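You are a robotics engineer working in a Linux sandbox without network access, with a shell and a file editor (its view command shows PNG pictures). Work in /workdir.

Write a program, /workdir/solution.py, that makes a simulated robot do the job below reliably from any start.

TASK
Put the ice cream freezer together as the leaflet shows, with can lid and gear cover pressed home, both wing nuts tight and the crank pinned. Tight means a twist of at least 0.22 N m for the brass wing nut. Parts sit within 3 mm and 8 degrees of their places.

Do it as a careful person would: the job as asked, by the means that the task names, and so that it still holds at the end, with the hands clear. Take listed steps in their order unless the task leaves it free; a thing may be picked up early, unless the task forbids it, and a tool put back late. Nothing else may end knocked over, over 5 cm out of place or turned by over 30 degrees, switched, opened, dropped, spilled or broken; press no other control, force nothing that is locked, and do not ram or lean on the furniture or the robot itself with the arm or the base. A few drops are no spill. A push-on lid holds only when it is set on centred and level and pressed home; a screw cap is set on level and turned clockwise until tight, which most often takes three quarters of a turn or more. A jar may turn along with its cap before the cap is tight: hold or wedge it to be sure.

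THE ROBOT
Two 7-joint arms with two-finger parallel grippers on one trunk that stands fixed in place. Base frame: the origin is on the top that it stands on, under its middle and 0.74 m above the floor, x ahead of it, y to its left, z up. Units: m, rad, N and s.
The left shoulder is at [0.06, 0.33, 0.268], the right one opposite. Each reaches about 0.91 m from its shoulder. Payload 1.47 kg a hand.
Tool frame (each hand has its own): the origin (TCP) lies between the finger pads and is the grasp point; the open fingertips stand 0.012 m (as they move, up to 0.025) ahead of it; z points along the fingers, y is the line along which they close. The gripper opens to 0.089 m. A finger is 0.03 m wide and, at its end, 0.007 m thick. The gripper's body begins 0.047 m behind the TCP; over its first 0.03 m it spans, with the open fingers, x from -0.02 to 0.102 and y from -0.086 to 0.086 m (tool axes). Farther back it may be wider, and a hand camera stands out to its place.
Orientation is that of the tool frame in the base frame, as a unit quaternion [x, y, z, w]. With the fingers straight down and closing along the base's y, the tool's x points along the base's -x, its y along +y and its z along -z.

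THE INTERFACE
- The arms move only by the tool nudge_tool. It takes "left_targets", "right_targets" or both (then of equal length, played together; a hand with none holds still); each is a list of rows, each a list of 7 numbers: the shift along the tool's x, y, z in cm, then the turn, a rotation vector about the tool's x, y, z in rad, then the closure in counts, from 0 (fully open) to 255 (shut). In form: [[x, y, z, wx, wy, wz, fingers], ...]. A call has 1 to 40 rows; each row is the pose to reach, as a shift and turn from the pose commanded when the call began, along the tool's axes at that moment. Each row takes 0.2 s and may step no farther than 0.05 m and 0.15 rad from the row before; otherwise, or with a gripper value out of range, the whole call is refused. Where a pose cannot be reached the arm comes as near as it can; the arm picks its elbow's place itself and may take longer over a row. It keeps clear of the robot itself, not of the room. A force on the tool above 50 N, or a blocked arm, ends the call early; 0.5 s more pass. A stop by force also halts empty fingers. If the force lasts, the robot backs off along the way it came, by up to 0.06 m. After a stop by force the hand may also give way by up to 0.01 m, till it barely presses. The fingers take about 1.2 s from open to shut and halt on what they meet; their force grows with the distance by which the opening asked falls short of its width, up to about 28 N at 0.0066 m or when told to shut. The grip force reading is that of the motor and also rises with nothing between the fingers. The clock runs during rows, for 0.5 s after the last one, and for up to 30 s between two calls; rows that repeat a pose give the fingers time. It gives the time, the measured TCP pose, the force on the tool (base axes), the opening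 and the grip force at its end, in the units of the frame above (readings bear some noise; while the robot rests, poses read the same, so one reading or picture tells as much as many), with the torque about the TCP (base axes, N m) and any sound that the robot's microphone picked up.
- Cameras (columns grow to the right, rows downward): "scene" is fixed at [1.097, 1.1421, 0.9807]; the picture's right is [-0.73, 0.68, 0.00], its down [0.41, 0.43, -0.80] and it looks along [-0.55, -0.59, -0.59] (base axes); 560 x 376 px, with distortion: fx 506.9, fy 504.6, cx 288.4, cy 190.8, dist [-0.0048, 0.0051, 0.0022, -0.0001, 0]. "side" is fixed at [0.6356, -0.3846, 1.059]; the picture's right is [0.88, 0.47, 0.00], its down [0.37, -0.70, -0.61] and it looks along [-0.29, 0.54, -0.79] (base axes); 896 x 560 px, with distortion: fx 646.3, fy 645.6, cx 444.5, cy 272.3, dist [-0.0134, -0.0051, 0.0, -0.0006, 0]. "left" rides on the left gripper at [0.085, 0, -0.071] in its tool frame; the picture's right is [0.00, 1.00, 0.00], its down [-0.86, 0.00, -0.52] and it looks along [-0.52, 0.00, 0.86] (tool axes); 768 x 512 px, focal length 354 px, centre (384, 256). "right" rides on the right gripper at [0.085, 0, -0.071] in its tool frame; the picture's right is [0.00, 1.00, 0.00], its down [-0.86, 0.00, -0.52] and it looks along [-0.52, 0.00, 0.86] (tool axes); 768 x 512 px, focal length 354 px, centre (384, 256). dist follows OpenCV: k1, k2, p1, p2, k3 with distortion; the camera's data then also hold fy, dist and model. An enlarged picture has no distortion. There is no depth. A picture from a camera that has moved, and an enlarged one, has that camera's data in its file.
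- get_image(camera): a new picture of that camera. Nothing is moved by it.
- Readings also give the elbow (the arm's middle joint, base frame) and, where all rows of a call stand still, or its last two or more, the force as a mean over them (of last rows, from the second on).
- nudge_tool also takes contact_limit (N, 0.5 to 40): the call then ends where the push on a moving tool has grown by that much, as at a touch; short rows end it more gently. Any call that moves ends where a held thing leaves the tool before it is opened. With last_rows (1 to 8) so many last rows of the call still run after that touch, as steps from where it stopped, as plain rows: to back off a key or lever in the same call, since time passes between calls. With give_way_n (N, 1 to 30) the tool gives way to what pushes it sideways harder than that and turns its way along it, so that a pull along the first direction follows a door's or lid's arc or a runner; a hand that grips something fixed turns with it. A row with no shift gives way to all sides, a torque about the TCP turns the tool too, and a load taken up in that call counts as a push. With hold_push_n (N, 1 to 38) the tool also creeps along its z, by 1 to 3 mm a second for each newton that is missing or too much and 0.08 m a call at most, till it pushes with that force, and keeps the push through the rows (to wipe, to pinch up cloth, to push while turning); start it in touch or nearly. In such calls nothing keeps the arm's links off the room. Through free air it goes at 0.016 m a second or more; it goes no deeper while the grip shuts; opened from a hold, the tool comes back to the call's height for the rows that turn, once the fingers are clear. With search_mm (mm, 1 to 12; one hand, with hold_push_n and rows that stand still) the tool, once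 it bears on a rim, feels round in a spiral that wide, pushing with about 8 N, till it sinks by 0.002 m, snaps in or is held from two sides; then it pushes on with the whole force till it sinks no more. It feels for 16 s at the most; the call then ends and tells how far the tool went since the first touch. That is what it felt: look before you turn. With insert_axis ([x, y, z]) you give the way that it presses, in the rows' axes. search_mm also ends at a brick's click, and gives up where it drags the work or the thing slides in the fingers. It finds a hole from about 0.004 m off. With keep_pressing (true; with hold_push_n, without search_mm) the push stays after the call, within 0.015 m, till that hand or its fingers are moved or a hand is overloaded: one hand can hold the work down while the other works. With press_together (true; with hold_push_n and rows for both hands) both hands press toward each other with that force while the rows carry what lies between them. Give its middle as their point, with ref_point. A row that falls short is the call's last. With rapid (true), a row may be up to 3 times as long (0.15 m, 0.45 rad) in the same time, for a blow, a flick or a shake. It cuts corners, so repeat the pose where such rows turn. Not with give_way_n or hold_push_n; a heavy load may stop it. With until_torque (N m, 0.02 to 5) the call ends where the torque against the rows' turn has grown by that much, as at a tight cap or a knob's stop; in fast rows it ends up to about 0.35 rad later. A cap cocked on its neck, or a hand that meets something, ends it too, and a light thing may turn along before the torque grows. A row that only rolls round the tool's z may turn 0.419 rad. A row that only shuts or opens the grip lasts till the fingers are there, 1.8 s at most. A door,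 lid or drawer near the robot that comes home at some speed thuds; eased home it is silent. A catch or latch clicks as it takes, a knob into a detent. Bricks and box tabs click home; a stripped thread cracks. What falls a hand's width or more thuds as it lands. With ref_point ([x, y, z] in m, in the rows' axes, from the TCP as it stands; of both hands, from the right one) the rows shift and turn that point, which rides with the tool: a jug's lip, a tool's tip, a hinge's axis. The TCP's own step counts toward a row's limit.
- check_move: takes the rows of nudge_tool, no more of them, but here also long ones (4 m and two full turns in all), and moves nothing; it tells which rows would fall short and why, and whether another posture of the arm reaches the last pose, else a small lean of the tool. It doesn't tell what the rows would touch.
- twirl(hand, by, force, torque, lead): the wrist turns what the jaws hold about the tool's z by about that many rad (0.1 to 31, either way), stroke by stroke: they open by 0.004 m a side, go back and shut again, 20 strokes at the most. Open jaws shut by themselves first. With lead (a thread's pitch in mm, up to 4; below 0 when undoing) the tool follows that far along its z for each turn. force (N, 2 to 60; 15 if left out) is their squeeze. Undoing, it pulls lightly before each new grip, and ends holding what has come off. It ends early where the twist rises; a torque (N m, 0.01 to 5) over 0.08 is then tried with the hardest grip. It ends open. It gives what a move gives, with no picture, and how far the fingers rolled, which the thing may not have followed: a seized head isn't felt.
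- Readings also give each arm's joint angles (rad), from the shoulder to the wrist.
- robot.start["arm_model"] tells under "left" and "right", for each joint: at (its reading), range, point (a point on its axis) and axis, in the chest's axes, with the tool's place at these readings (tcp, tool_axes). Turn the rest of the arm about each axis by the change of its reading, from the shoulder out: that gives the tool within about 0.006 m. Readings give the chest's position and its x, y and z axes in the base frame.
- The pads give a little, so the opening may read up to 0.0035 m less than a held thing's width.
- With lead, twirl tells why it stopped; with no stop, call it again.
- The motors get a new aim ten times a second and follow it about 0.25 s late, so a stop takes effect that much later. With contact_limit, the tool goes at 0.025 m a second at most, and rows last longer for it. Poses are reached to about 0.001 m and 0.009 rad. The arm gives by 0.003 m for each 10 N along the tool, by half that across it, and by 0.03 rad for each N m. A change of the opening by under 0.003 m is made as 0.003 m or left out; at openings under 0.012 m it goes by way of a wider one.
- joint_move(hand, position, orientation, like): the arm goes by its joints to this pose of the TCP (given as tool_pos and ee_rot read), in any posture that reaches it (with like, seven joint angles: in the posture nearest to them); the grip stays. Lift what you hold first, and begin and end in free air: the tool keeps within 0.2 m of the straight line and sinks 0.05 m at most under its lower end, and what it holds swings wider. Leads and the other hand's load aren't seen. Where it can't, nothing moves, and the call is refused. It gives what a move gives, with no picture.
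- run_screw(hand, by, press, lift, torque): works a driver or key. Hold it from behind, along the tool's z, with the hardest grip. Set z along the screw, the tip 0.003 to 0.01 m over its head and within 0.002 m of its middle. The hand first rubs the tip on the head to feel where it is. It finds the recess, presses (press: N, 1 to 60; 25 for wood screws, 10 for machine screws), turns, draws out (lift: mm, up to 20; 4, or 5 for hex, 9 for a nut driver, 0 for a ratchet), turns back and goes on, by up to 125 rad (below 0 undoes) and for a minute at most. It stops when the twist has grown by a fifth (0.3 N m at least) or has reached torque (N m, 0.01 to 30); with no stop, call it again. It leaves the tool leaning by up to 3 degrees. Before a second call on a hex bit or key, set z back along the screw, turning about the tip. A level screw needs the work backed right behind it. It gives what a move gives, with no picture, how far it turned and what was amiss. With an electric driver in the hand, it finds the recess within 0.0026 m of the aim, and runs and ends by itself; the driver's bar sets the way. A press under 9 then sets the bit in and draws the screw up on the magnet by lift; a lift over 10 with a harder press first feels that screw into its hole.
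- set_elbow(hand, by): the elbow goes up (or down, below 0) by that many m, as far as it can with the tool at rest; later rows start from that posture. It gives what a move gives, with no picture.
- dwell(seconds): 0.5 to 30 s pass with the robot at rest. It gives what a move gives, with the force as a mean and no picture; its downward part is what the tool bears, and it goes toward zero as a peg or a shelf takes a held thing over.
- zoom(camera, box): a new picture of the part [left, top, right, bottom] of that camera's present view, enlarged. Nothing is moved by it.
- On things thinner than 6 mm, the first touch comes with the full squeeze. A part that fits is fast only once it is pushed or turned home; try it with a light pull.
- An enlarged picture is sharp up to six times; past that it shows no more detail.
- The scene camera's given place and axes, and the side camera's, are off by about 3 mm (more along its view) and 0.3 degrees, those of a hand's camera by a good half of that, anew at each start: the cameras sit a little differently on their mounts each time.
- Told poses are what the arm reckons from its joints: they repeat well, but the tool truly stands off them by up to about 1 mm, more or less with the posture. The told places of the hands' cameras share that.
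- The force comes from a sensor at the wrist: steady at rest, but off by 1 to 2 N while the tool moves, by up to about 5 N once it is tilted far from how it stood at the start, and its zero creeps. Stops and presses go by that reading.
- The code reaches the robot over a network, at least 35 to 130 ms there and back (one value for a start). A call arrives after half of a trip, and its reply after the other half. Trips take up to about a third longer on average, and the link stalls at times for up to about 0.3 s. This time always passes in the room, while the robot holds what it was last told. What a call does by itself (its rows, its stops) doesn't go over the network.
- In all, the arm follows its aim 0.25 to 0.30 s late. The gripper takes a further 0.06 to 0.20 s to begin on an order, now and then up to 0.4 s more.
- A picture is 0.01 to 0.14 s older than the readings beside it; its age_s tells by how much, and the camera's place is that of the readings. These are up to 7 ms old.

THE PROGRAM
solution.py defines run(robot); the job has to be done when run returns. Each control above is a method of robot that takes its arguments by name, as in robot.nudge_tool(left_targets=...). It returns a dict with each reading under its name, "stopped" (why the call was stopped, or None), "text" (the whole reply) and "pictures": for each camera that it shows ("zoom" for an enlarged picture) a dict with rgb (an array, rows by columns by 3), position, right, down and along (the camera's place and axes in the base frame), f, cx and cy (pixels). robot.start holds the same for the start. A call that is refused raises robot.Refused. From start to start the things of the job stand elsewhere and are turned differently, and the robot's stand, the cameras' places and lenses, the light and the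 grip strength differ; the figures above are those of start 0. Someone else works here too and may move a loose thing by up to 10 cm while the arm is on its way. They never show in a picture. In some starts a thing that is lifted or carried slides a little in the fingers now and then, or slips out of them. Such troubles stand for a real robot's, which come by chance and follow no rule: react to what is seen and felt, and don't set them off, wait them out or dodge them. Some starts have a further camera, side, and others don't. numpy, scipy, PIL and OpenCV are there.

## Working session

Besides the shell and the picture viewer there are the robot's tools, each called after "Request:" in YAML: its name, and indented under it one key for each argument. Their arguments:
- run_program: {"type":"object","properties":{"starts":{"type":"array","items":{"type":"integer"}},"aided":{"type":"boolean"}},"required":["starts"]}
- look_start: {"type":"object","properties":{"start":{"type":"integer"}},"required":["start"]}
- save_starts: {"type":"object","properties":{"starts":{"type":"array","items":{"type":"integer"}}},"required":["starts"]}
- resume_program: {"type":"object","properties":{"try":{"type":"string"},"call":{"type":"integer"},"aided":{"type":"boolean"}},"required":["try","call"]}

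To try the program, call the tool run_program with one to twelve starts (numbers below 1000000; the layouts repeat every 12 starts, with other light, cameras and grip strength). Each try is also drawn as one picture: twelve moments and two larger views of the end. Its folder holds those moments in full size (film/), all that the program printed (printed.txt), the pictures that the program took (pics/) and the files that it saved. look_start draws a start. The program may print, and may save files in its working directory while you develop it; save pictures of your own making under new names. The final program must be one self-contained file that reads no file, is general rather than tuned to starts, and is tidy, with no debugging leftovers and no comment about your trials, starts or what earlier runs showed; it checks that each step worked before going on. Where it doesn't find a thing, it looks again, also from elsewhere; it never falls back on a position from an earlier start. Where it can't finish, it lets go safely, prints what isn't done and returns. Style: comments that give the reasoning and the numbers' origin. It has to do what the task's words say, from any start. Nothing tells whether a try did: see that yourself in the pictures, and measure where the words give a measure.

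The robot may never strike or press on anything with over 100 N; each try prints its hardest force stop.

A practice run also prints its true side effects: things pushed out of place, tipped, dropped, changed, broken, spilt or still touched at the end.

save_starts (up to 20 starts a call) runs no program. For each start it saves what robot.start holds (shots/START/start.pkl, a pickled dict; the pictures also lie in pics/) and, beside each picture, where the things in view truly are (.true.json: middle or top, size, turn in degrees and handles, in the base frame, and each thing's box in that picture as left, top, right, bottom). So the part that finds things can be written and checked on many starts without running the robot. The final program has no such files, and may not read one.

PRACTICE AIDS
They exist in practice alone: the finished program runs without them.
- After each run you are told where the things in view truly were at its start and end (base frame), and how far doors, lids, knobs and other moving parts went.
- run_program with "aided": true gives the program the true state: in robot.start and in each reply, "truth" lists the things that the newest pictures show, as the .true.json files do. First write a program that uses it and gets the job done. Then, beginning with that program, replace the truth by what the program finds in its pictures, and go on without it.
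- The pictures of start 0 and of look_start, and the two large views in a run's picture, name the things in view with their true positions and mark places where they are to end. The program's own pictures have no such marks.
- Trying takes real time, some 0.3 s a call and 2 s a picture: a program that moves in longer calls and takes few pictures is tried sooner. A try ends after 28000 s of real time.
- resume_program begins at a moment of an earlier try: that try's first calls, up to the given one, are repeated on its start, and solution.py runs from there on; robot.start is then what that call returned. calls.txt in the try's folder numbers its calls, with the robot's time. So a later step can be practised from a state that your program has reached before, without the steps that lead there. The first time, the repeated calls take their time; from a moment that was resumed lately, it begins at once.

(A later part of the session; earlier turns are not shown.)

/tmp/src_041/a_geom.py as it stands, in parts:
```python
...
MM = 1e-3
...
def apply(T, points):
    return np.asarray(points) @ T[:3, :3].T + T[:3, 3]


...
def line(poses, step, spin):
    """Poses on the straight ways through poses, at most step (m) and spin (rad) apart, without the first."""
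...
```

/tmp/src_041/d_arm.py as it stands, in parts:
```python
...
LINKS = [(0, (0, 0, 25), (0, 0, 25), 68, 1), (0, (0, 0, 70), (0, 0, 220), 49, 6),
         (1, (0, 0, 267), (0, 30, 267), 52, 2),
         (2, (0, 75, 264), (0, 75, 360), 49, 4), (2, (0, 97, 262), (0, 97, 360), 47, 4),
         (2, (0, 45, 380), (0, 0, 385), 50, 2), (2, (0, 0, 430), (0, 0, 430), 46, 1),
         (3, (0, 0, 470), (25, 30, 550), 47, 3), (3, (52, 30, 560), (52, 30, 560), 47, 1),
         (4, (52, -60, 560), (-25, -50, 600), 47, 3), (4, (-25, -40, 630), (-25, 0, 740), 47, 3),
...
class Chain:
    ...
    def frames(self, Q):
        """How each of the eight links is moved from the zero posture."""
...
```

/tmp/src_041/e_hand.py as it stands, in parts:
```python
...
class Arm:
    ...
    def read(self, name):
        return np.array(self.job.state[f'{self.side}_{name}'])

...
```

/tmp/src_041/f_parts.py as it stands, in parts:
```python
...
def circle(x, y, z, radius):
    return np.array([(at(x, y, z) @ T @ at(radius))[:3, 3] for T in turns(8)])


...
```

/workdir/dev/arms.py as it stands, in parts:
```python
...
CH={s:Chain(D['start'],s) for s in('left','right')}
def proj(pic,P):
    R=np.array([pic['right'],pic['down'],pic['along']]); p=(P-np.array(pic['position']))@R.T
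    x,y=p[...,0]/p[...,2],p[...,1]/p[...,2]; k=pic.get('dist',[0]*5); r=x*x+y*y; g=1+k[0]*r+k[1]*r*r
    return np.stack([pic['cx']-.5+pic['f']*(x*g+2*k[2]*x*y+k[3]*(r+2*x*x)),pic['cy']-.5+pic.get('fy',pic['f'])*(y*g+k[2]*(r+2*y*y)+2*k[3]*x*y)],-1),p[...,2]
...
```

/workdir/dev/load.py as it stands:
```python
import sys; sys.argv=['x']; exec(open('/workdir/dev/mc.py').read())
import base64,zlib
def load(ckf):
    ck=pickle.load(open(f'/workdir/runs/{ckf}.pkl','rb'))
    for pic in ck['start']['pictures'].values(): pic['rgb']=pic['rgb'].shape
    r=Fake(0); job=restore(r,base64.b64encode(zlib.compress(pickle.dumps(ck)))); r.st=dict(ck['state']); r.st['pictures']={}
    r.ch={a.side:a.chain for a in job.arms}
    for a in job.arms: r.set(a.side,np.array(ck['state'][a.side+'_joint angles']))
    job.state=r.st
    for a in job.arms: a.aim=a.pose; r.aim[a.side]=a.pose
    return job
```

View /tmp/m.png

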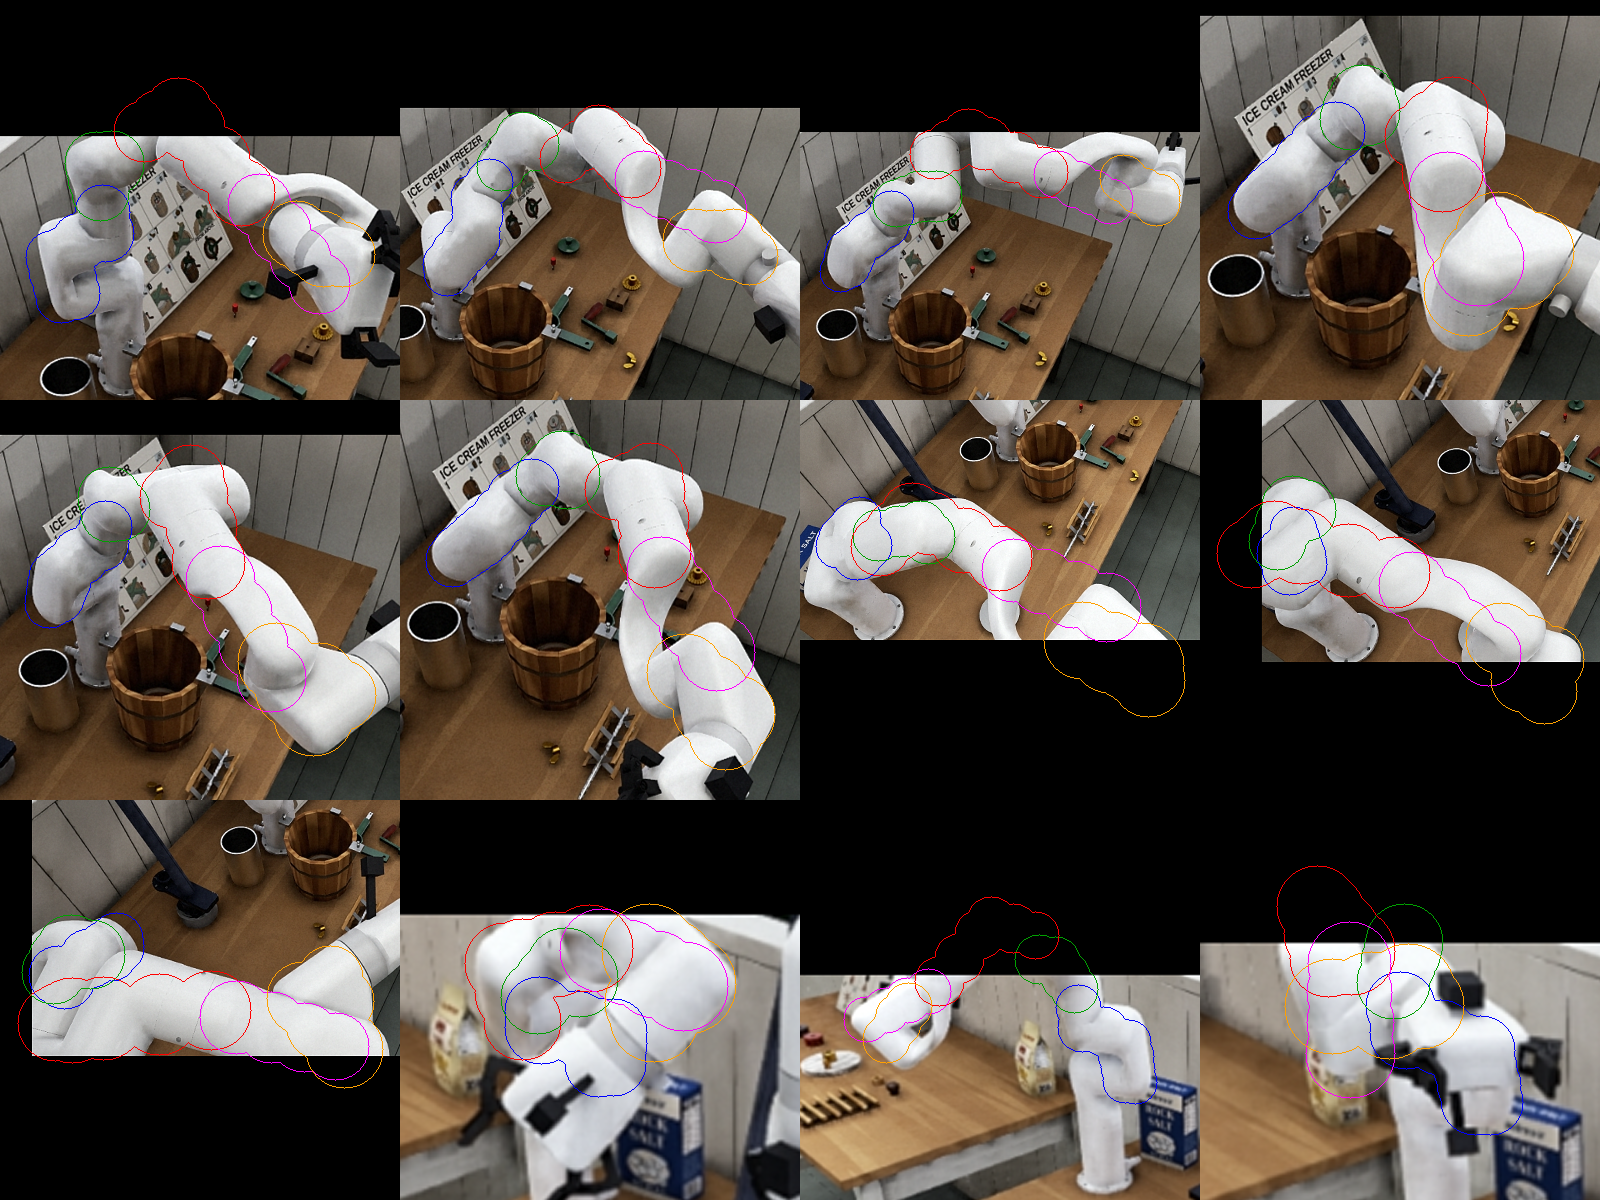

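```bash
cd /workdir && cat > /tmp/a2.py <<'E'
exec(open('/workdir/dev/arms.py').read())
masks={}
for cam in('side','scene'):
    ims=np.array([s['pics'][cam]['rgb'][...,:3] for s in shots]); bg=np.median(ims,0).astype(np.float32)
    for i,im in enumerate(ims):
        f=cv2.GaussianBlur(im.astype(np.float32),(0,0),.7); b=cv2.GaussianBlur(bg,(0,0),.7)
        sat=(f.max(2)-f.min(2))/(f.max(2)+1); wood=(sat>.33)&(f.max(2)>50)
        same=cv2.erode((np.abs(f-b).max(2)<9).astype(np.uint8),np.ones((5,5)))>0
        same=cv2.dilate(cv2.morphologyEx(same.astype(np.uint8),cv2.MORPH_OPEN,np.ones((9,9))),np.ones((3,3)))>0
        masks[i,cam]=wood|(same&(b.max(2)<150))
BOX={2:((-80,80),(-80,170),(190,500)),3:((-80,130),(-100,120),(400,640)),4:((-100,130),(-150,90),(480,790)),5:((-100,60),(-150,90),(700,980)),6:((-180,50),(-130,110),(800,1000))}
out={}
for l,bx in BOX.items():
    G=np.stack(np.meshgrid(*[np.arange(a,b+1,5.) for a,b in bx],indexing='ij'),-1); P=G.reshape(-1,3); votes=np.zeros(len(P)); seen=np.zeros(len(P))
    for i,s in enumerate(shots):
        side=s['tag']
        if side=='start': continue
        ch=CH[side]; F=ch.frames(s['q'][side][None])[0,l]; W=apply(F,P*(1,ch.mirror,1)*MM+ch.foot)
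        for cam in('side','scene'):
            uv,z=proj(s['pics'][cam],W); m=masks[i,cam]; u,v=uv.round().astype(int).T; ok=(z>.1)&(u>=0)&(v>=0)&(u<m.shape[1])&(v<m.shape[0])
            votes[ok]+=m[v[ok],u[ok]]; seen+=ok
    out[l]=(G,votes.reshape(G.shape[:3]))
pickle.dump(out,open('/workdir/dev/carve.pkl','wb'))
E
timeout 400 python3 /tmp/a2.py; cat > /tmp/a3.py <<'E'
exec(open('/workdir/dev/arms.py').read())
out=pickle.load(open('/workdir/dev/carve.pkl','rb')); rows=[]; K=1.0
def balls(L,l): return [(np.add(a,s*np.subtract(b,a)),r) for k,a,b,r,n in L if k==l for s in np.linspace(0,1,n)]
cols=[]
for l,(G,v) in out.items():
    ims=[]
    for ax,(i,j) in((1,(0,2)),(0,(1,2)),(2,(0,1))):
        best=v.min(ax); im=(255-np.clip(best*45,0,215)).astype(np.uint8).T[::-1]; im=cv2.resize(im,None,fx=5,fy=5,interpolation=cv2.INTER_NEAREST); im=cv2.cvtColor(im,cv2.COLOR_GRAY2BGR)
        lo=G.reshape(-1,3).min(0)-2.5; hi=G.reshape(-1,3).max(0)+2.5
        px=lambda a,b:(int(a-lo[i]),int(hi[j]-b))
        for g in range(-200,1100,50):
            if lo[i]<g<hi[i]: cv2.line(im,px(g,lo[j]),px(g,hi[j]),(200,160,120),1); cv2.putText(im,str(g),px(g+1,lo[j]+3),0,.35,(0,220,220),1)
            if lo[j]<g<hi[j]: cv2.line(im,px(lo[i],g),px(hi[i],g),(200,160,120),1); cv2.putText(im,str(g),px(lo[i]+1,g+2),0,.35,(0,220,220),1)
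        for c,r in balls(LINKS,l): cv2.circle(im,px(c[i],c[j]),r,(0,0,255),1)
        cv2.putText(im,f'L{l} '+'xyz'[i]+'xyz'[j],(40,14),0,.5,(0,255,0),1)
        ims.append(cv2.copyMakeBorder(im,0,325-im.shape[0],0,265-im.shape[1],cv2.BORDER_CONSTANT))
    cols.append(np.vstack(ims))
cv2.imwrite('/tmp/m.png',cv2.resize(np.hstack(cols),None,fx=1.25,fy=1.25))
E
timeout 100 python3 /tmp/a3.py
```

```text
(no output)
```

View /tmp/m.png

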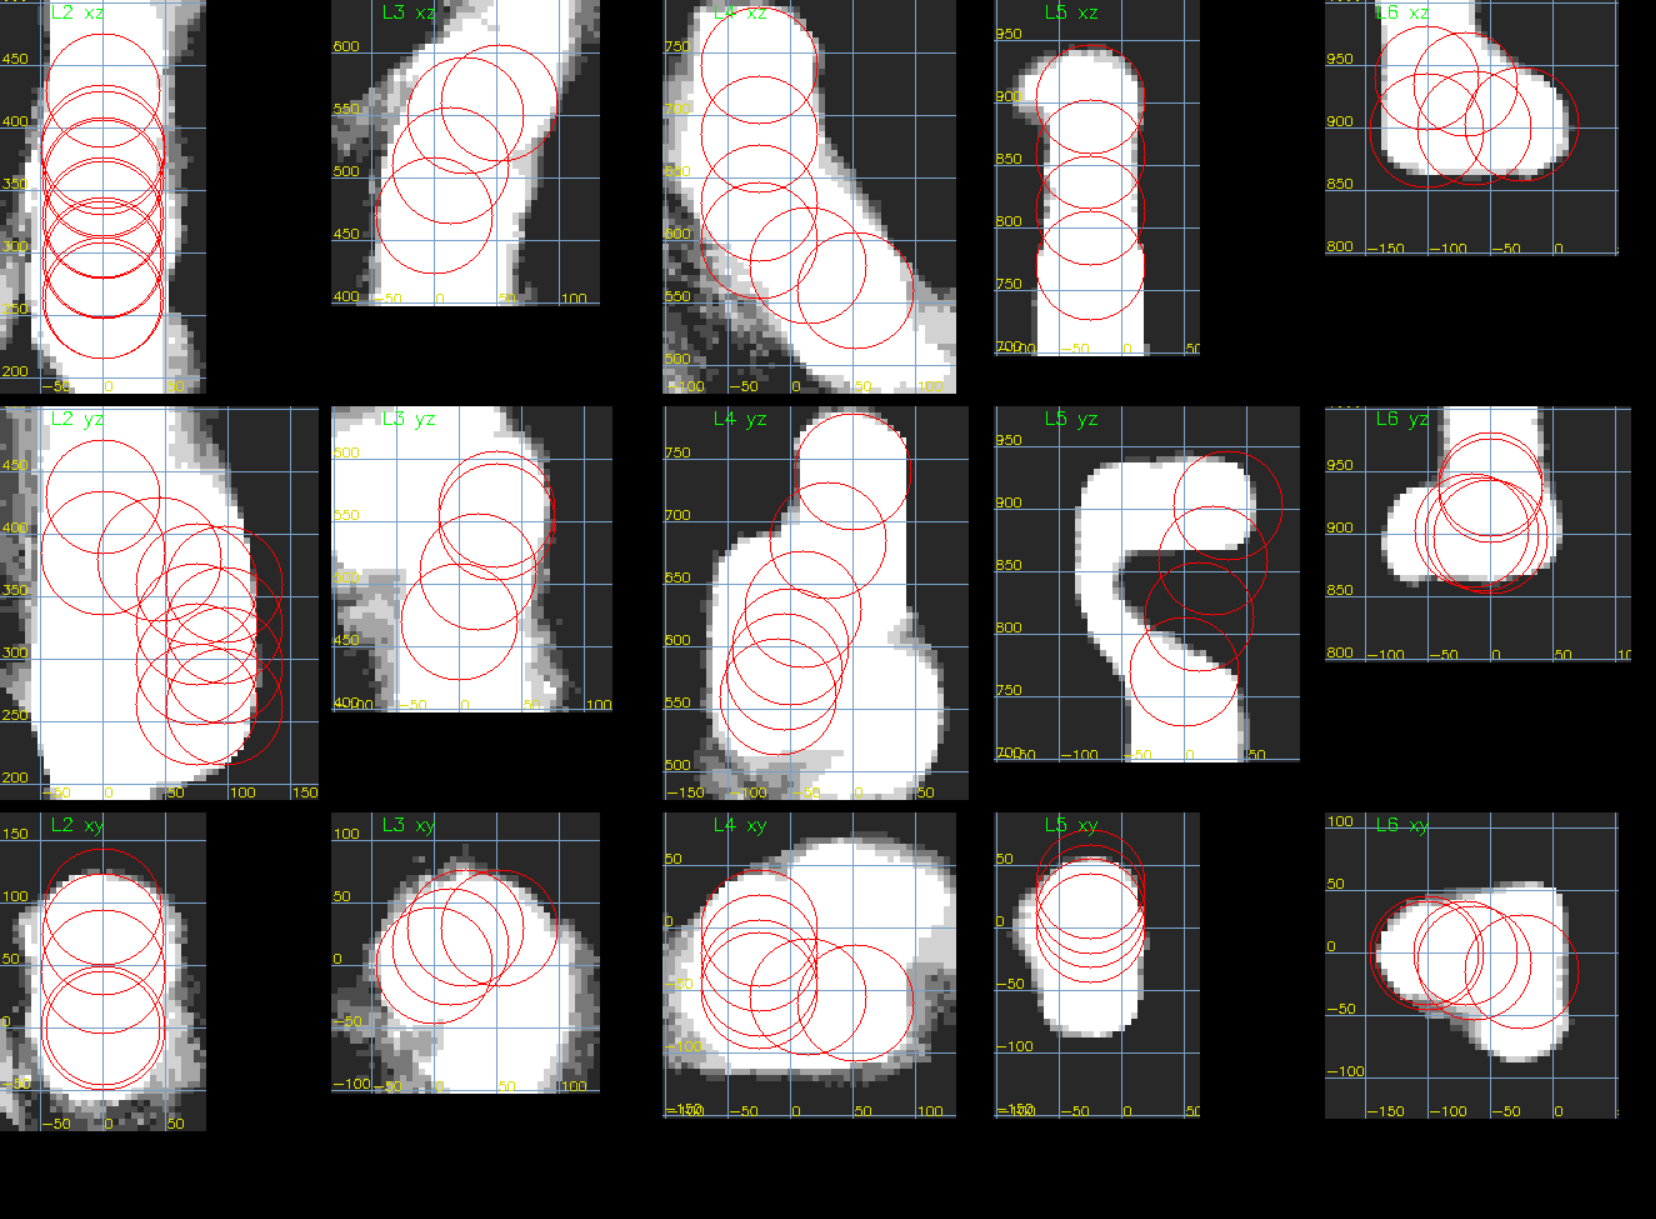

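```bash
cd /workdir; wc -l src/*.py; cat src/d_arm.py
```

```text
   200 src/a_geom.py
    52 src/b_shapes.py
   209 src/c_vision.py
   213 src/c_wsearch.py
   301 src/d_arm.py
   195 src/e_hand.py
   192 src/f_parts.py
   189 src/g_plan.py
   374 src/h_job.py
   247 src/i_work.py
   262 src/j_fit.py
  2434 total


# ---------------------------------------------------------------------------
# The robot's own body
# ---------------------------------------------------------------------------

OPEN = 0.0888                       # the fingers' widest opening
SHOULDER_GAP = .004                 # how near the shoulder may come to a thing: what their places may be off by
# The hand camera's pose in the tool frame, as the robot's description gives it.
MOUNT = move(.085, 0, -.071) @ turn(-EY * 31.13 * DEG) @ turn(EZ * 90 * DEG)

# The links as chains of balls, sized from pictures of the arm: link, first and
# last middle, radius (mm) and count. They hold for the right arm with all joints
# at zero, from the middle of its foot; the left arm is its mirror image.
LINKS = [(0, (0, 0, 25), (0, 0, 25), 68, 1), (0, (0, 0, 70), (0, 0, 220), 49, 6),
         (1, (0, 0, 267), (0, 30, 267), 52, 2),
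         (2, (0, 75, 264), (0, 75, 360), 49, 4), (2, (0, 97, 262), (0, 97, 360), 47, 4),
         (2, (0, 45, 380), (0, 0, 385), 50, 2), (2, (0, 0, 430), (0, 0, 430), 46, 1),
         (3, (0, 0, 470), (25, 30, 550), 47, 3), (3, (52, 30, 560), (52, 30, 560), 47, 1),
         (4, (52, -60, 560), (-25, -50, 600), 47, 3), (4, (-25, -40, 630), (-25, 0, 740), 47, 3),
         (5, (-25, 0, 770), (-25, 35, 903), 44, 4),
         (6, (-25, -15, 903), (-101, 0, 898), 46, 3), (6, (-101, 0, 940), (-70, 0, 935), 42, 2)]

# The trunk: a mast that leans back from a plate on a round foot (x, y, z, radius).
TRUNK = np.array([(0, 0, 15, 52), *((x, 0, 80, 42) for x in (-90, -45, 0, 45)),
                  *((-25 - .233 * h, 0, 100 + h, 28) for h in range(30, 900, 35))]) * MM


def fingertip(width):
    """How far the fingertips stand ahead of the TCP: they swing on links 0.055 m long."""
    return math.sqrt(.055 ** 2 - (width / 2 - .0089) ** 2) - .030


def hand_balls(width):
    """The hand as balls (x, y, z, radius) in the tool frame."""
    half, tip = width / 2 / MM, fingertip(width) / MM
    side = [(x, half + 3.5, tip - z, 3.5) for x in (-12.5, -4, 4, 12.5) for z in (3.5, 11, 19, 27, 35)]
    side += [(0, half + 6, tip - z, 7.5) for z in (19, 29, 39)]
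    side += [(0, half + 11, tip - 48, 10), (0, half + 22, tip - 59, 11), (0, 44 + .76 * half, -44 - .55 * half, 10)]
    side += [(x, y, -55, 10) for x in (-15, 15) for y in (14, 43)]
    side += [(0, 28, -74, 28), (0, 22, -105, 33), (0, 16, -135, 39), (-52, 13, -88, 8), (-52, 13, -110, 8)]
    middle = [(94, 0, -80, 21), (70, 0, -98, 11), (50, 0, -112, 11), (0, 0, -170, 42)]
    return np.array(side + [(x, -y, z, r) for x, y, z, r in side] + middle) * MM


@functools.cache
def hand_shape(width):
    """What of the hand may hide things from its camera, a little oversized."""
    half, tip = width / 2 / MM, fingertip(width) / MM
    side = [box(-16, 16, half - .5, half + 8.5, tip - 42, tip), box(-10, 10, half, half + 14, tip - 45, tip - 11),
            put(prism([(half, tip - 36), (half + 17, tip - 38), (58 + .76 * half, -40 - .55 * half), (8, -60)],
                      -16, 16)[..., [2, 0, 1]])]
    return Shape(*(('hand', put(faces, by=a)) for faces in side for a in (0, 180)),
                 ('hand', box(-27, 27, -55, 55, -100, -44)))


class FingerLines:
    """The four straight pieces of each open finger's outline, for checking the camera's mount."""

    def __init__(self):
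        lines = np.array([((-14.05, 44.4, -26), (-14.05, 44.4, 6)), ((-12, 44.4, 10.05), (12, 44.4, 10.05)),
                          ((15, 47, 10.3), (15, 50.5, 10.3)), ((15, 52.15, -6), (15, 52.15, 8))]) * MM
        self.ends = np.concatenate([lines, lines * (1, -1, 1)])
        self.sides = np.tile([EX, -EX], (len(self.ends), 1, 1))
        self.sharp = np.ones(len(self.ends), bool)
        self.faces = np.zeros((0, 3, 3))
        self.middle, self.radius = MOUNT[:3, 3], 0


class Chain:
    """One arm's kinematics, for many postures at once."""

    def __init__(self, start, side):
        model = start['arm_model'][side]
        chest = move(*start['chest position'])
        chest[:3, :3] = np.array(start['chest axes']).T
        points, axes = apply(chest, model['point']), unit(np.array(model['axis']) @ chest[:3, :3].T)
        tool = move(*apply(chest, model['tcp']))
        tool[:3, :3] = Rotation.from_matrix(chest[:3, :3] @ np.array(model['tool_axes']).T).as_matrix()
        for i, angle in enumerate(model['at']):         # turn every joint back to zero
            back = displaced(np.eye(4), np.r_[0, 0, 0, -angle * axes[i]], points[i])
            points[i + 1:], axes[i + 1:] = apply(back, points[i + 1:]), axes[i + 1:] @ back[:3, :3].T
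            tool = back @ tool
        self.points, self.axes, self.tool = points, axes, tool
        self.low, self.high = np.array(model['range']).T
        self.cross = np.cross(np.eye(3), axes[:, None])
        self.mirror = np.sign(axes[0, 2])
        self.foot = points[0] * (1, 1, 0)
        balls = [(k, np.add(a, share * np.subtract(b, a)) * (1, self.mirror, 1) * MM + self.foot, r * MM)
                 for k, a, b, r, n in LINKS for share in np.linspace(0, 1, n)]
        self.link, self.middles, self.radii = (np.array(x) for x in zip(*balls))

    def frames(self, Q):
        """How each of the eight links is moved from the zero posture."""
        step = np.tile(np.eye(4), (len(Q), 7, 1, 1))
        step[..., :3, :3] += (np.sin(Q)[..., None, None] * self.cross
                              + (1 - np.cos(Q))[..., None, None] * (self.cross @ self.cross))
        step[..., :3, 3] = self.points - (step[..., :3, :3] @ self.points[..., None])[..., 0]
        out = np.tile(np.eye(4), (len(Q), 8, 1, 1))
        for i in range(7):
            out[:, i + 1] = out[:, i] @ step[:, i]
        return out

    def pose(self, q):
        return self.frames(q[None])[0, 7] @ self.tool

    def balls(self, Q):
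        """The middles of the links' balls, and the tool's poses."""
        F = self.frames(Q)
        links = F[:, self.link]
        return np.einsum('nkij,kj->nki', links[..., :3, :3], self.middles) + links[..., :3, 3], F[:, 7] @ self.tool

    def solve(self, T, Q, rounds):
        """Postures near Q that reach T, by the least joint motion as the robot does it, and which ones do."""
        for k in range(rounds + 1):
            F = self.frames(Q)
            tool = F[:, 7] @ self.tool
            spin = Rotation.from_matrix(T[:3, :3] @ tool[:, :3, :3].transpose(0, 2, 1)).as_rotvec()
            miss = np.c_[T[:3, 3] - tool[:, :3, 3], .2 * spin]
            size = norm(miss)
            if k == rounds or size.max() < 5e-5:
                return Q, size < 3e-4
            axes = np.einsum('nkij,kj->nki', F[:, :7, :3, :3], self.axes)
            points = np.einsum('nkij,kj->nki', F[:, :7, :3, :3], self.points) + F[:, :7, :3, 3]
            J = np.concatenate([np.cross(axes, tool[:, None, :3, 3] - points), .2 * axes], 2)
            damping = (1e-5 + .002 * size + .05 * size ** 2)[:, None, None] * np.eye(6)
            step = (J @ np.linalg.solve(J.transpose(0, 2, 1) @ J + damping, miss[..., None]))[..., 0]
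            step *= np.minimum(1, .5 / (np.abs(step).max(1, keepdims=True) + 1e-9))
            Q = np.clip(Q + step, self.low + .06, self.high - .06)

    def seeds(self, T):
        """Elbow-up postures that point roughly at T, with the shoulder and wrist turned in several ways."""
        toward = self.mirror * heading(T[:3, 3] - .2 * T[:3, 2] - self.foot)
        Q = np.array([(toward + swing, lean, -twist * swing, 1.8, roll, bend, 0)
                      for swing in (-1.5, -1.1, -.7, -.35, 0, .35, .7, 1.1, 1.5)
                      for lean, twist, roll, bend in ((-.25, .8, 0, 1.5), (.5, 1.3, 0, 1.5), (-.25, .8, 1.3, 1.3),
                                                      (-.25, .8, -1.3, 1.3), (-.25, .8, 0, 0))])
        Q = np.clip(Q, self.low + .1, self.high - .1)
        have = (self.frames(Q)[:, 7] @ self.tool)[:, :3, :3].transpose(0, 2, 1) @ T[:3, :3]
        roll = np.arctan2(have[:, 1, 0] - have[:, 0, 1], have[:, 0, 0] + have[:, 1, 1])
        Q[:, 6] = roll * np.sign(self.axes[6] @ self.tool[:3, 2])
        other = Q[np.abs(Q[:, 6]) > 2.2]
        other[:, 6] -= 2 * math.pi * np.sign(other[:, 6])
        return np.clip(np.concatenate([Q, other]), self.low + .1, self.high - .1)


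class Room:
    """What one arm has to keep clear of: things, the railing, the trunk and the other arm in a given posture."""

    def __init__(self, arm, things, other_joints):
        self.chain, self.walls = arm.chain, arm.job.walls
        self.tree = cKDTree(np.concatenate([apply(T, shape.cloud()[0]) for shape, T in things] + [[-9 * EZ]]),
                            balanced_tree=False)
        other = arm.other.chain
        middles, tool = other.balls(other_joints[None])
        far = hand_balls(OPEN)
        far = far[far[:, 3] > .007]
        self.bodies = np.r_[TRUNK, np.c_[middles[0], other.radii], np.c_[apply(tool[0], far[:, :3]), far[:, 3] + .015]]
        self.hand = far
        # The shoulder's bulge cannot dodge a thing, so the first joint cannot pass the angles at which it meets one.
        angles, bulge = np.arange(self.chain.low[0], self.chain.high[0], .04), self.chain.link == 2
        middles = self.chain.balls(np.outer(angles, np.eye(7)[0]))[0][:, bulge]
        self.barred = angles[self._near(middles, self.chain.radii[bulge]).min(1) < SHOULDER_GAP]

    def holding(self, width, shape=None, hold=None):
        """The same room for the hand at an opening, and with a shape at the pose hold in it."""
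        room = copy.copy(self)
        room.hand = hand_balls(width)
        if shape is not None:
            points = shape.cloud()[0]
            points = points[np.unique(np.round(points / (shape.radius / 7)), axis=0, return_index=True)[1]]
            room.hand = np.r_[room.hand, np.c_[apply(hold, points), np.zeros(len(points))]]
        return room

    @staticmethod
    def height(balls, tool):
        """How high the lowest of the balls is over the table, with the tool at a pose."""
        return (apply(tool, balls[:, :3])[:, 2] - balls[:, 3]).min()

    def _near(self, middles, radii):
        return self.tree.query(middles, distance_upper_bound=radii.max() + .04)[0] - radii

    def hand_gap(self, tools, table=0.0):
        """The least distance from the hand and its load to the things and to the height table."""
        tools, radii = np.asarray(tools), self.hand[:, 3]
        middles = self.hand[:, :3] @ tools[:, :3, :3].transpose(0, 2, 1) + tools[:, None, :3, 3]
        gaps = np.minimum(self._near(middles, radii), middles[..., 2] - radii - table)
        return np.minimum(gaps.min(1), .04)

    def arm_gap(self, Q, margin=0.0):
        """The least spare distance of the links from everything, and of the hand from the robot, less a margin."""
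        chain = self.chain
        middles, tools = chain.balls(Q)
        link, radii = chain.link, chain.radii
        hand = self.hand[:, :3] @ tools[:, :3, :3].transpose(0, 2, 1) + tools[:, None, :3, 3]

        def apart(a, ra, b, rb):
            square = (a ** 2).sum(-1)[..., None] + (b ** 2).sum(-1)[..., None, :] - 2 * a @ np.swapaxes(b, -1, -2)
            return (np.sqrt(np.maximum(square, 0)) - ra[:, None] - rb).min((1, 2))

        moving, outer, inner = link >= 2, link >= 5, link <= 2
        # The shoulder link's shape is known best, so it needs the least allowance, and no margin.
        allowance = np.where(link[moving] == 2, SHOULDER_GAP - margin, .012)
        gaps = [(self._near(middles[:, moving], radii[moving]) - allowance).min(1),
                (middles[:, outer, 2] - radii[outer]).min(1) - .02,
                apart(middles[:, moving], radii[moving], self.bodies[:, :3], self.bodies[:, 3]) - .025,
                apart(hand, self.hand[:, 3], self.bodies[:, :3], self.bodies[:, 3]) - .028,
                apart(middles[:, outer], radii[outer], middles[:, inner], radii[inner]) - .015,
                apart(hand, self.hand[:, 3], middles[:, link <= 4], radii[link <= 4]) - .012]
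        # The railing round the table is 0.39 m high, and its posts are higher.
        beyond = np.concatenate([middles[:, moving], hand], 1)
        size = np.r_[radii[moving], self.hand[:, 3]]
        for normal, offset in self.walls:
            gaps.append((beyond @ normal - offset - size + np.clip(beyond[..., 2] - size - .41, 0, .06)).min(1))
        # Within 0.2 m of its back stand boxes and the like, up to 0.26 m high; the elbow stays above them.
        elbow, (normal, offset) = (link == 3) | (link == 4), self.walls[0]
        gaps.append((np.maximum(middles[:, elbow] @ normal - offset - .2, middles[:, elbow, 2] - .26) - radii[elbow]).min(1))
        return np.minimum(np.min(gaps, 0) - margin, .04)

    def postures(self, poses, now, start=None):
        """The best posture from which the tool can go straight through poses: (cost, first, last) or None."""
        chain = self.chain
        # Stretched out, the arm holds the point 0.25 m behind the TCP 0.72 m from its shoulder.
        if any(norm(apply(T, -.25 * EZ) - chain.points[1]) > .72 for T in poses):
            return None
        Q = np.r_[chain.seeds(poses[0]), now[None]] if start is None else start[None]
        Q, good = chain.solve(poses[0], Q, 25)
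        if (np.abs(now[0] - self.barred) > .04).all():
            good &= ((Q[:, :1] - self.barred) * (now[0] - self.barred) > 0).all(1)
        Q = Q[good]
        Q = Q[np.unique(np.round(Q / .12).astype(int), axis=0, return_index=True)[1]]
        first, cost = Q, np.zeros(len(Q))
        for T in poses[:1] + line(poses, .05, .4):
            if not len(Q):
                return None
            before = Q
            Q, good = chain.solve(T, Q, 6)
            gap = self.arm_gap(Q)
            spare = np.minimum(Q - chain.low, chain.high - Q).min(1)
            good &= (gap > 0) & (spare > .09) & (Q[:, 3] > .3) & (np.abs(Q - before).max(1) < .6)
            # Dear are a tight fit, a joint near its end, and an elbow that is stretched, folded or far to the side.
            here = (3 * np.clip(1 - gap / .03, 0, 1) ** 2 + 4 * np.clip(1 - spare / .45, 0, 1) ** 2
                    + 4 * np.clip(.8 - Q[:, 3], 0, 1) + 15 * np.clip(Q[:, 3] - 2.7, 0, 1)
                    + 2 * np.abs(np.sin(Q[:, 1]) * Q[:, 2]) + .15 * np.abs(Q[:, 4]))
            Q, first, cost = Q[good], first[good], np.maximum(cost, here)[good]
        if not len(Q):
            return None
        # With the upper arm upright the robot cannot tell the first joint's share from the third's.
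        cost = cost + .25 * np.abs(first - now).max(1) + .15 * np.abs(first - now).sum(1) + (np.abs(first[:, 1]) < .05)
        k = cost.argmin()
        return cost[k], first[k], Q[k]

    def route(self, a, b):
        """Postures from a to b with free straight ways between them (two growing trees), or None."""
        chain, rng = self.chain, np.random.default_rng(0)
        ends = np.array([a, b])
        arm_ends, hand_ends = self.arm_gap(ends, .004), self.hand_gap(chain.balls(ends)[1])

        def free(p, q):
            """The share of the way from p to q that is free."""
            share = np.linspace(0, 1, int(np.abs(q - p) @ (.7, .7, .5, .5, .3, .3, .2) / .02) + 2)
            Q = p + share[:, None] * (q - p)
            # Close to its ends a way need not be freer than they are.
            off = norm(Q[:, None] - ends)
            bad = ((self.arm_gap(Q, .004) < np.minimum(0, (arm_ends - .001 + .02 * off).min(1)))
                   | (self.hand_gap(chain.balls(Q)[1]) < np.minimum(.025, (hand_ends - .002 + .04 * off).min(1))))
            return share[max(bad.argmax() - 2, 0)] if bad.any() else 1

        if free(a, b) == 1:
            return [a, b]
        trees = [[[a]], [[b]]]
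        for tree in trees:                  # going straight up first is most often the way out
            for _ in range(4):
                last = tree[-1][-1]
                Q, good = chain.solve(move(z=.06) @ chain.pose(last), last[None], 10)
                if good[0] and free(last, Q[0]) == 1:
                    tree.append(tree[-1] + [Q[0]])

        def grow(tree, goal):
            branch = min(tree, key=lambda way: norm(way[-1] - goal))
            share = free(branch[-1], goal)
            if share > 0:
                tree.append(branch + [branch[-1] + share * (goal - branch[-1])])
            return share

        pairs = sorted(((p, q) for p in trees[0] for q in trees[1]), key=lambda pair: len(pair[0]) + len(pair[1]))
        way = next((p + q[::-1] for p, q in pairs if free(p[-1], q[-1]) == 1), None)
        for k in range(0 if way else 500):
            goal = trees[0][rng.integers(len(trees[0]))][-1], trees[1][rng.integers(len(trees[1]))][-1]
            goal = goal[0] + rng.random(7) * (goal[1] - goal[0]) + rng.normal(size=7) * (.15 + k / 800)
            goal = np.clip(goal, chain.low + .1, chain.high - .1)
            if grow(trees[k % 2], goal) > 0 and grow(trees[1 - k % 2], trees[k % 2][-1][-1]) == 1:
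                way = trees[0][-1] + trees[1][-1][-2::-1]
                break
        if way is None:
            return None
        short = [0]
        while short[-1] < len(way) - 1:
            short.append(next(k for k in range(len(way) - 1, short[-1], -1)
                              if k == short[-1] + 1 or free(way[short[-1]], way[k]) == 1))
        return [way[k] for k in short]
```

```bash
cd /workdir; cat src/e_hand.py
```

```text
# ---------------------------------------------------------------------------
# Moving and looking
# ---------------------------------------------------------------------------

def counts(width):
    """The closure for an opening, from the gripper's own readings."""
    return float(np.interp(width, (0, .0187, .030, .0439, .0668, OPEN), (255, 201, 169, 128, 64, 0)))


class Arm:
    """One arm with its hand and camera."""

    def __init__(self, job, side):
        self.job, self.side = job, side
        self.chain = Chain(job.robot.start, side)
        self.other = None
        self.aim = self.pose                # the pose last commanded: rows count from it
        self.closure = counts(self.width)
        self.mount = MOUNT
        self.held = None                    # name of the part in the hand
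        self.hold = None                    # its pose in the tool frame
        self.grip = None                    # the grip by which it was taken
        self.source = None                  # where it was taken from
        self.swings = 0                     # how often it has swung in the fingers since
        self.rest = self.joints             # the posture in which it waits for the other arm

    def read(self, name):
        return np.array(self.job.state[f'{self.side}_{name}'])

    @property
    def pose(self):
        T = move(*self.read('tool_pos'))
        T[:3, :3] = Rotation.from_quat(self.read('ee_rot')).as_matrix()
        return T

    @property
    def joints(self):
        return self.read('joint angles')

    @property
    def width(self):
        return min(max(float(self.read('width')), 0), OPEN)

    @property
    def force(self):
        return self.read('wrist_force')

    @property
    def twist(self):
        """The torque on the hand about the upright: positive where it turns something clockwise."""
        return self.read('ft_torque')[2]

    def swept(self, yaw):
        """How far the downright hand has turned clockwise since its x pointed to yaw."""
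        return (yaw - heading(self.aim[:3, 0]) + 1) % (2 * math.pi) - 1

    def room(self, without=(), parked=False):
        """The room for the hand as it is; parked counts on the other arm being parked."""
        things = [(SHAPES[name], T) for name, T in self.job.places.items() if name not in (*without, self.held)]
        room = Room(self, things, self.other.rest if parked else self.other.joints)
        return room.holding(self.width, SHAPES.get(self.held), self.hold)

    def _settle(self, aim):
        """Note what is commanded now: aim, unless the tool has ended clearly elsewhere."""
        off = inv(aim) @ self.pose
        # The arm gives by 0.3 mm for each N, and by 0.03 rad for each N m.
        near = (norm(off[:3, 3]) < .0025 + .00035 * norm(self.force)
                and norm(rotvec(off)) < .025 + .035 * norm(self.read('ft_torque')))
        self.aim = aim if near else self.pose

    def _check_load(self):
        if self.held and self.width < self.grip.width - .0045:
            name, self.held = self.held, None
            self.job.places[name] = self.pose @ self.hold
            raise Lost(name)

    def play(self, poses, **options):
        """Go through poses, one row each; returns the reply."""
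        for first in range(0, len(poses), 40):
            steps = [inv(self.aim) @ T for T in poses[first:first + 40]]
            rows = [[*map(float, T[:3, 3] * 100), *map(float, rotvec(T)), self.closure] for T in steps]
            reply = self.job.call('nudge_tool', **{f'{self.side}_targets': rows}, **options)
            if reply['stopped'] or 'hold_push_n' in options:
                self.aim = self.pose
                break
            self._settle(poses[first:first + 40][-1])
        self._check_load()
        return reply

    def glide(self, *goals, step=.03, spin=.12, **options):
        """Go straight through the goals, in rows of at most step (m) and spin (rad)."""
        return self.play(line([self.aim, *goals], min(step, .015) if self.held else step, spin), **options)

    def jaws(self, width):
        self.closure = counts(width)
        if self.play([self.aim])['stopped']:    # as when a part settles between the pads
            self.play([self.aim])

    def travel(self, goal):
        """Bring the arm to the posture goal through free air."""
        for attempt in range(8):
            # The robot may settle on a neighbouring posture; asking a third time would not change that.
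            if attempt > 1 and norm(self.pose[:3, 3] - self.chain.pose(goal)[:3, 3]) < .005:
                return
            way = self.room().route(self.joints, goal)
            if way is None:
                raise Trouble(f'the {self.side} arm finds no free way')
            if all((self._carry if self.held else self.swing)(a, b) for a, b in zip(way, way[1:])):
                return
        raise Trouble(f'the {self.side} arm does not get where it should')

    def swing(self, a, b):
        """One straight way in joint space, in pieces that the robot takes as they are."""
        T = self.chain.pose(b)
        path = self.chain.balls(np.linspace(a, b, 9))[1][:, :3, 3]
        bow = norm(path - np.linspace(path[0], path[-1], 9)).max()
        if bow > .1 or path[:, 2].min() < path[[0, -1], 2].min() - .025:
            return self.swing(a, (a + b) / 2) and self.swing((a + b) / 2, b)
        reply = self.job.call('joint_move', hand=self.side, position=T[:3, 3].tolist(), like=b.tolist(),
                              orientation=Rotation.from_matrix(T[:3, :3]).as_quat().tolist())
        self._settle(T)
        self._check_load()
        if reply['stopped']:
            raise Trouble(f'the {self.side} arm was stopped on its way: {reply["stopped"]}')
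        return np.abs(self.joints - b).max() < .15

    def _carry(self, a, b):
        """The same way with a load: slowly, by rows. These let the elbow drift, so it is set right now and then."""
        tools = self.chain.balls(np.linspace(a, b, 21))[1]
        pace = max(max(norm(B[:3, 3] - A[:3, 3]) / .018, norm(rotvec(inv(A) @ B)) / .08) for A, B in zip(tools, tools[1:]))
        way = np.linspace(a, b, int(max(20 * pace, np.abs(b - a).max() / .1)) + 2)[1:]
        rows, posture, off = [], self.joints, 0
        for k, planned in enumerate(way, 1):
            rows.append(self.chain.pose(planned))
            posture = self.chain.solve(rows[-1], posture[None], 6)[0][0]
            if k == len(way) or np.abs(posture - planned - off).max() > .15:
                if self.play(rows)['stopped']:
                    raise Trouble(f'the {self.side} arm was stopped on its way')
                if np.abs(self.joints - planned).max() > .05 and not self.swing(self.joints, planned):
                    if np.abs(self.joints - planned).max() > .35 or self.room().arm_gap(self.joints[None])[0] < .01:
                        return False
                rows, posture, off = [], self.joints, self.joints - planned
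        return True

    def picture(self, points=None, rim=.006):
        """A view from the hand camera; given points, one enlarged to show them and a rim round them."""
        if points is None:
            picture = self.job.call('get_image', camera=self.side)['pictures'][self.side]
        else:
            lens = self.job.robot.start['pictures'][self.side]
            size = np.array(lens['rgb'].shape[1::-1])
            p = apply(inv(self.pose @ self.mount), np.atleast_2d(points))
            depth = np.maximum(p[:, 2:], .03)
            pixels, extra = lens['f'] * p[:, :2] / depth + (lens['cx'], lens['cy']), lens['f'] * rim / depth
            low, high = np.clip((pixels - extra).min(0), 0, size), np.clip((pixels + extra).max(0), 0, size)
            half = size / 2 * np.clip(((high - low) / size).max(), 1 / 6, 1)
            if half[0] > .45 * size[0]:
                return self.picture()
            middle = np.clip((low + high) / 2, half, size - half)
            window = [int(round(x)) for x in (*(middle - half), *(middle + half))]
            picture = self.job.call('zoom', camera=self.side, box=window)['pictures']['zoom']
        return self.view(self.pose, picture)

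    def view(self, tool, picture=None):
        """The camera's view with the tool at a pose; without a picture it only tells what would be seen."""
        view = View(picture or self.job.robot.start['pictures'][self.side], tool @ self.mount)
        view.blockers = [(hand_shape(round(self.width, 3)), tool)]
        view.robot = np.r_[TRUNK, self.other.body(), self.body()[:len(self.chain.link)][self.chain.link < 5]]
        return view

    def body(self):
        """The arm and its hand as balls."""
        hand = hand_balls(self.width)
        return np.r_[np.c_[self.chain.balls(self.joints[None])[0][0], self.chain.radii],
                     np.c_[apply(self.pose, hand[:, :3]), hand[:, 3]]]

    def things(self, tool, without):
        """The shapes and poses of all things but one, with the tool at a pose."""
        places = {**self.job.places, **({self.held: tool @ self.hold} if self.held else {})}
        return [(SHAPES[name], T) for name, T in places.items() if name != without]

    def calibrate(self):
        """Find how the camera truly sits on the hand from the outline of the open fingers."""
        fingers = FingerLines()
        views = [self.picture(apply(self.pose, lines.reshape(-1, 3))) for lines in (fingers.ends[:4], fingers.ends[4:])]
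        for view in views:
            view.place(self.mount)
            view.blockers, view.robot = [], view.robot[:0]
        # The mount is off by some 1 mm across the view, 2 mm along it and 2 mrad.
        T, quality = fit(fingers, np.eye(4), views, (.0012, .0012, .0025, .002, .002, .002), axes=MOUNT[:3, :3])
        if quality.mean() > .5:
            self.mount = inv(T) @ self.mount
        return quality.mean() > .5
```

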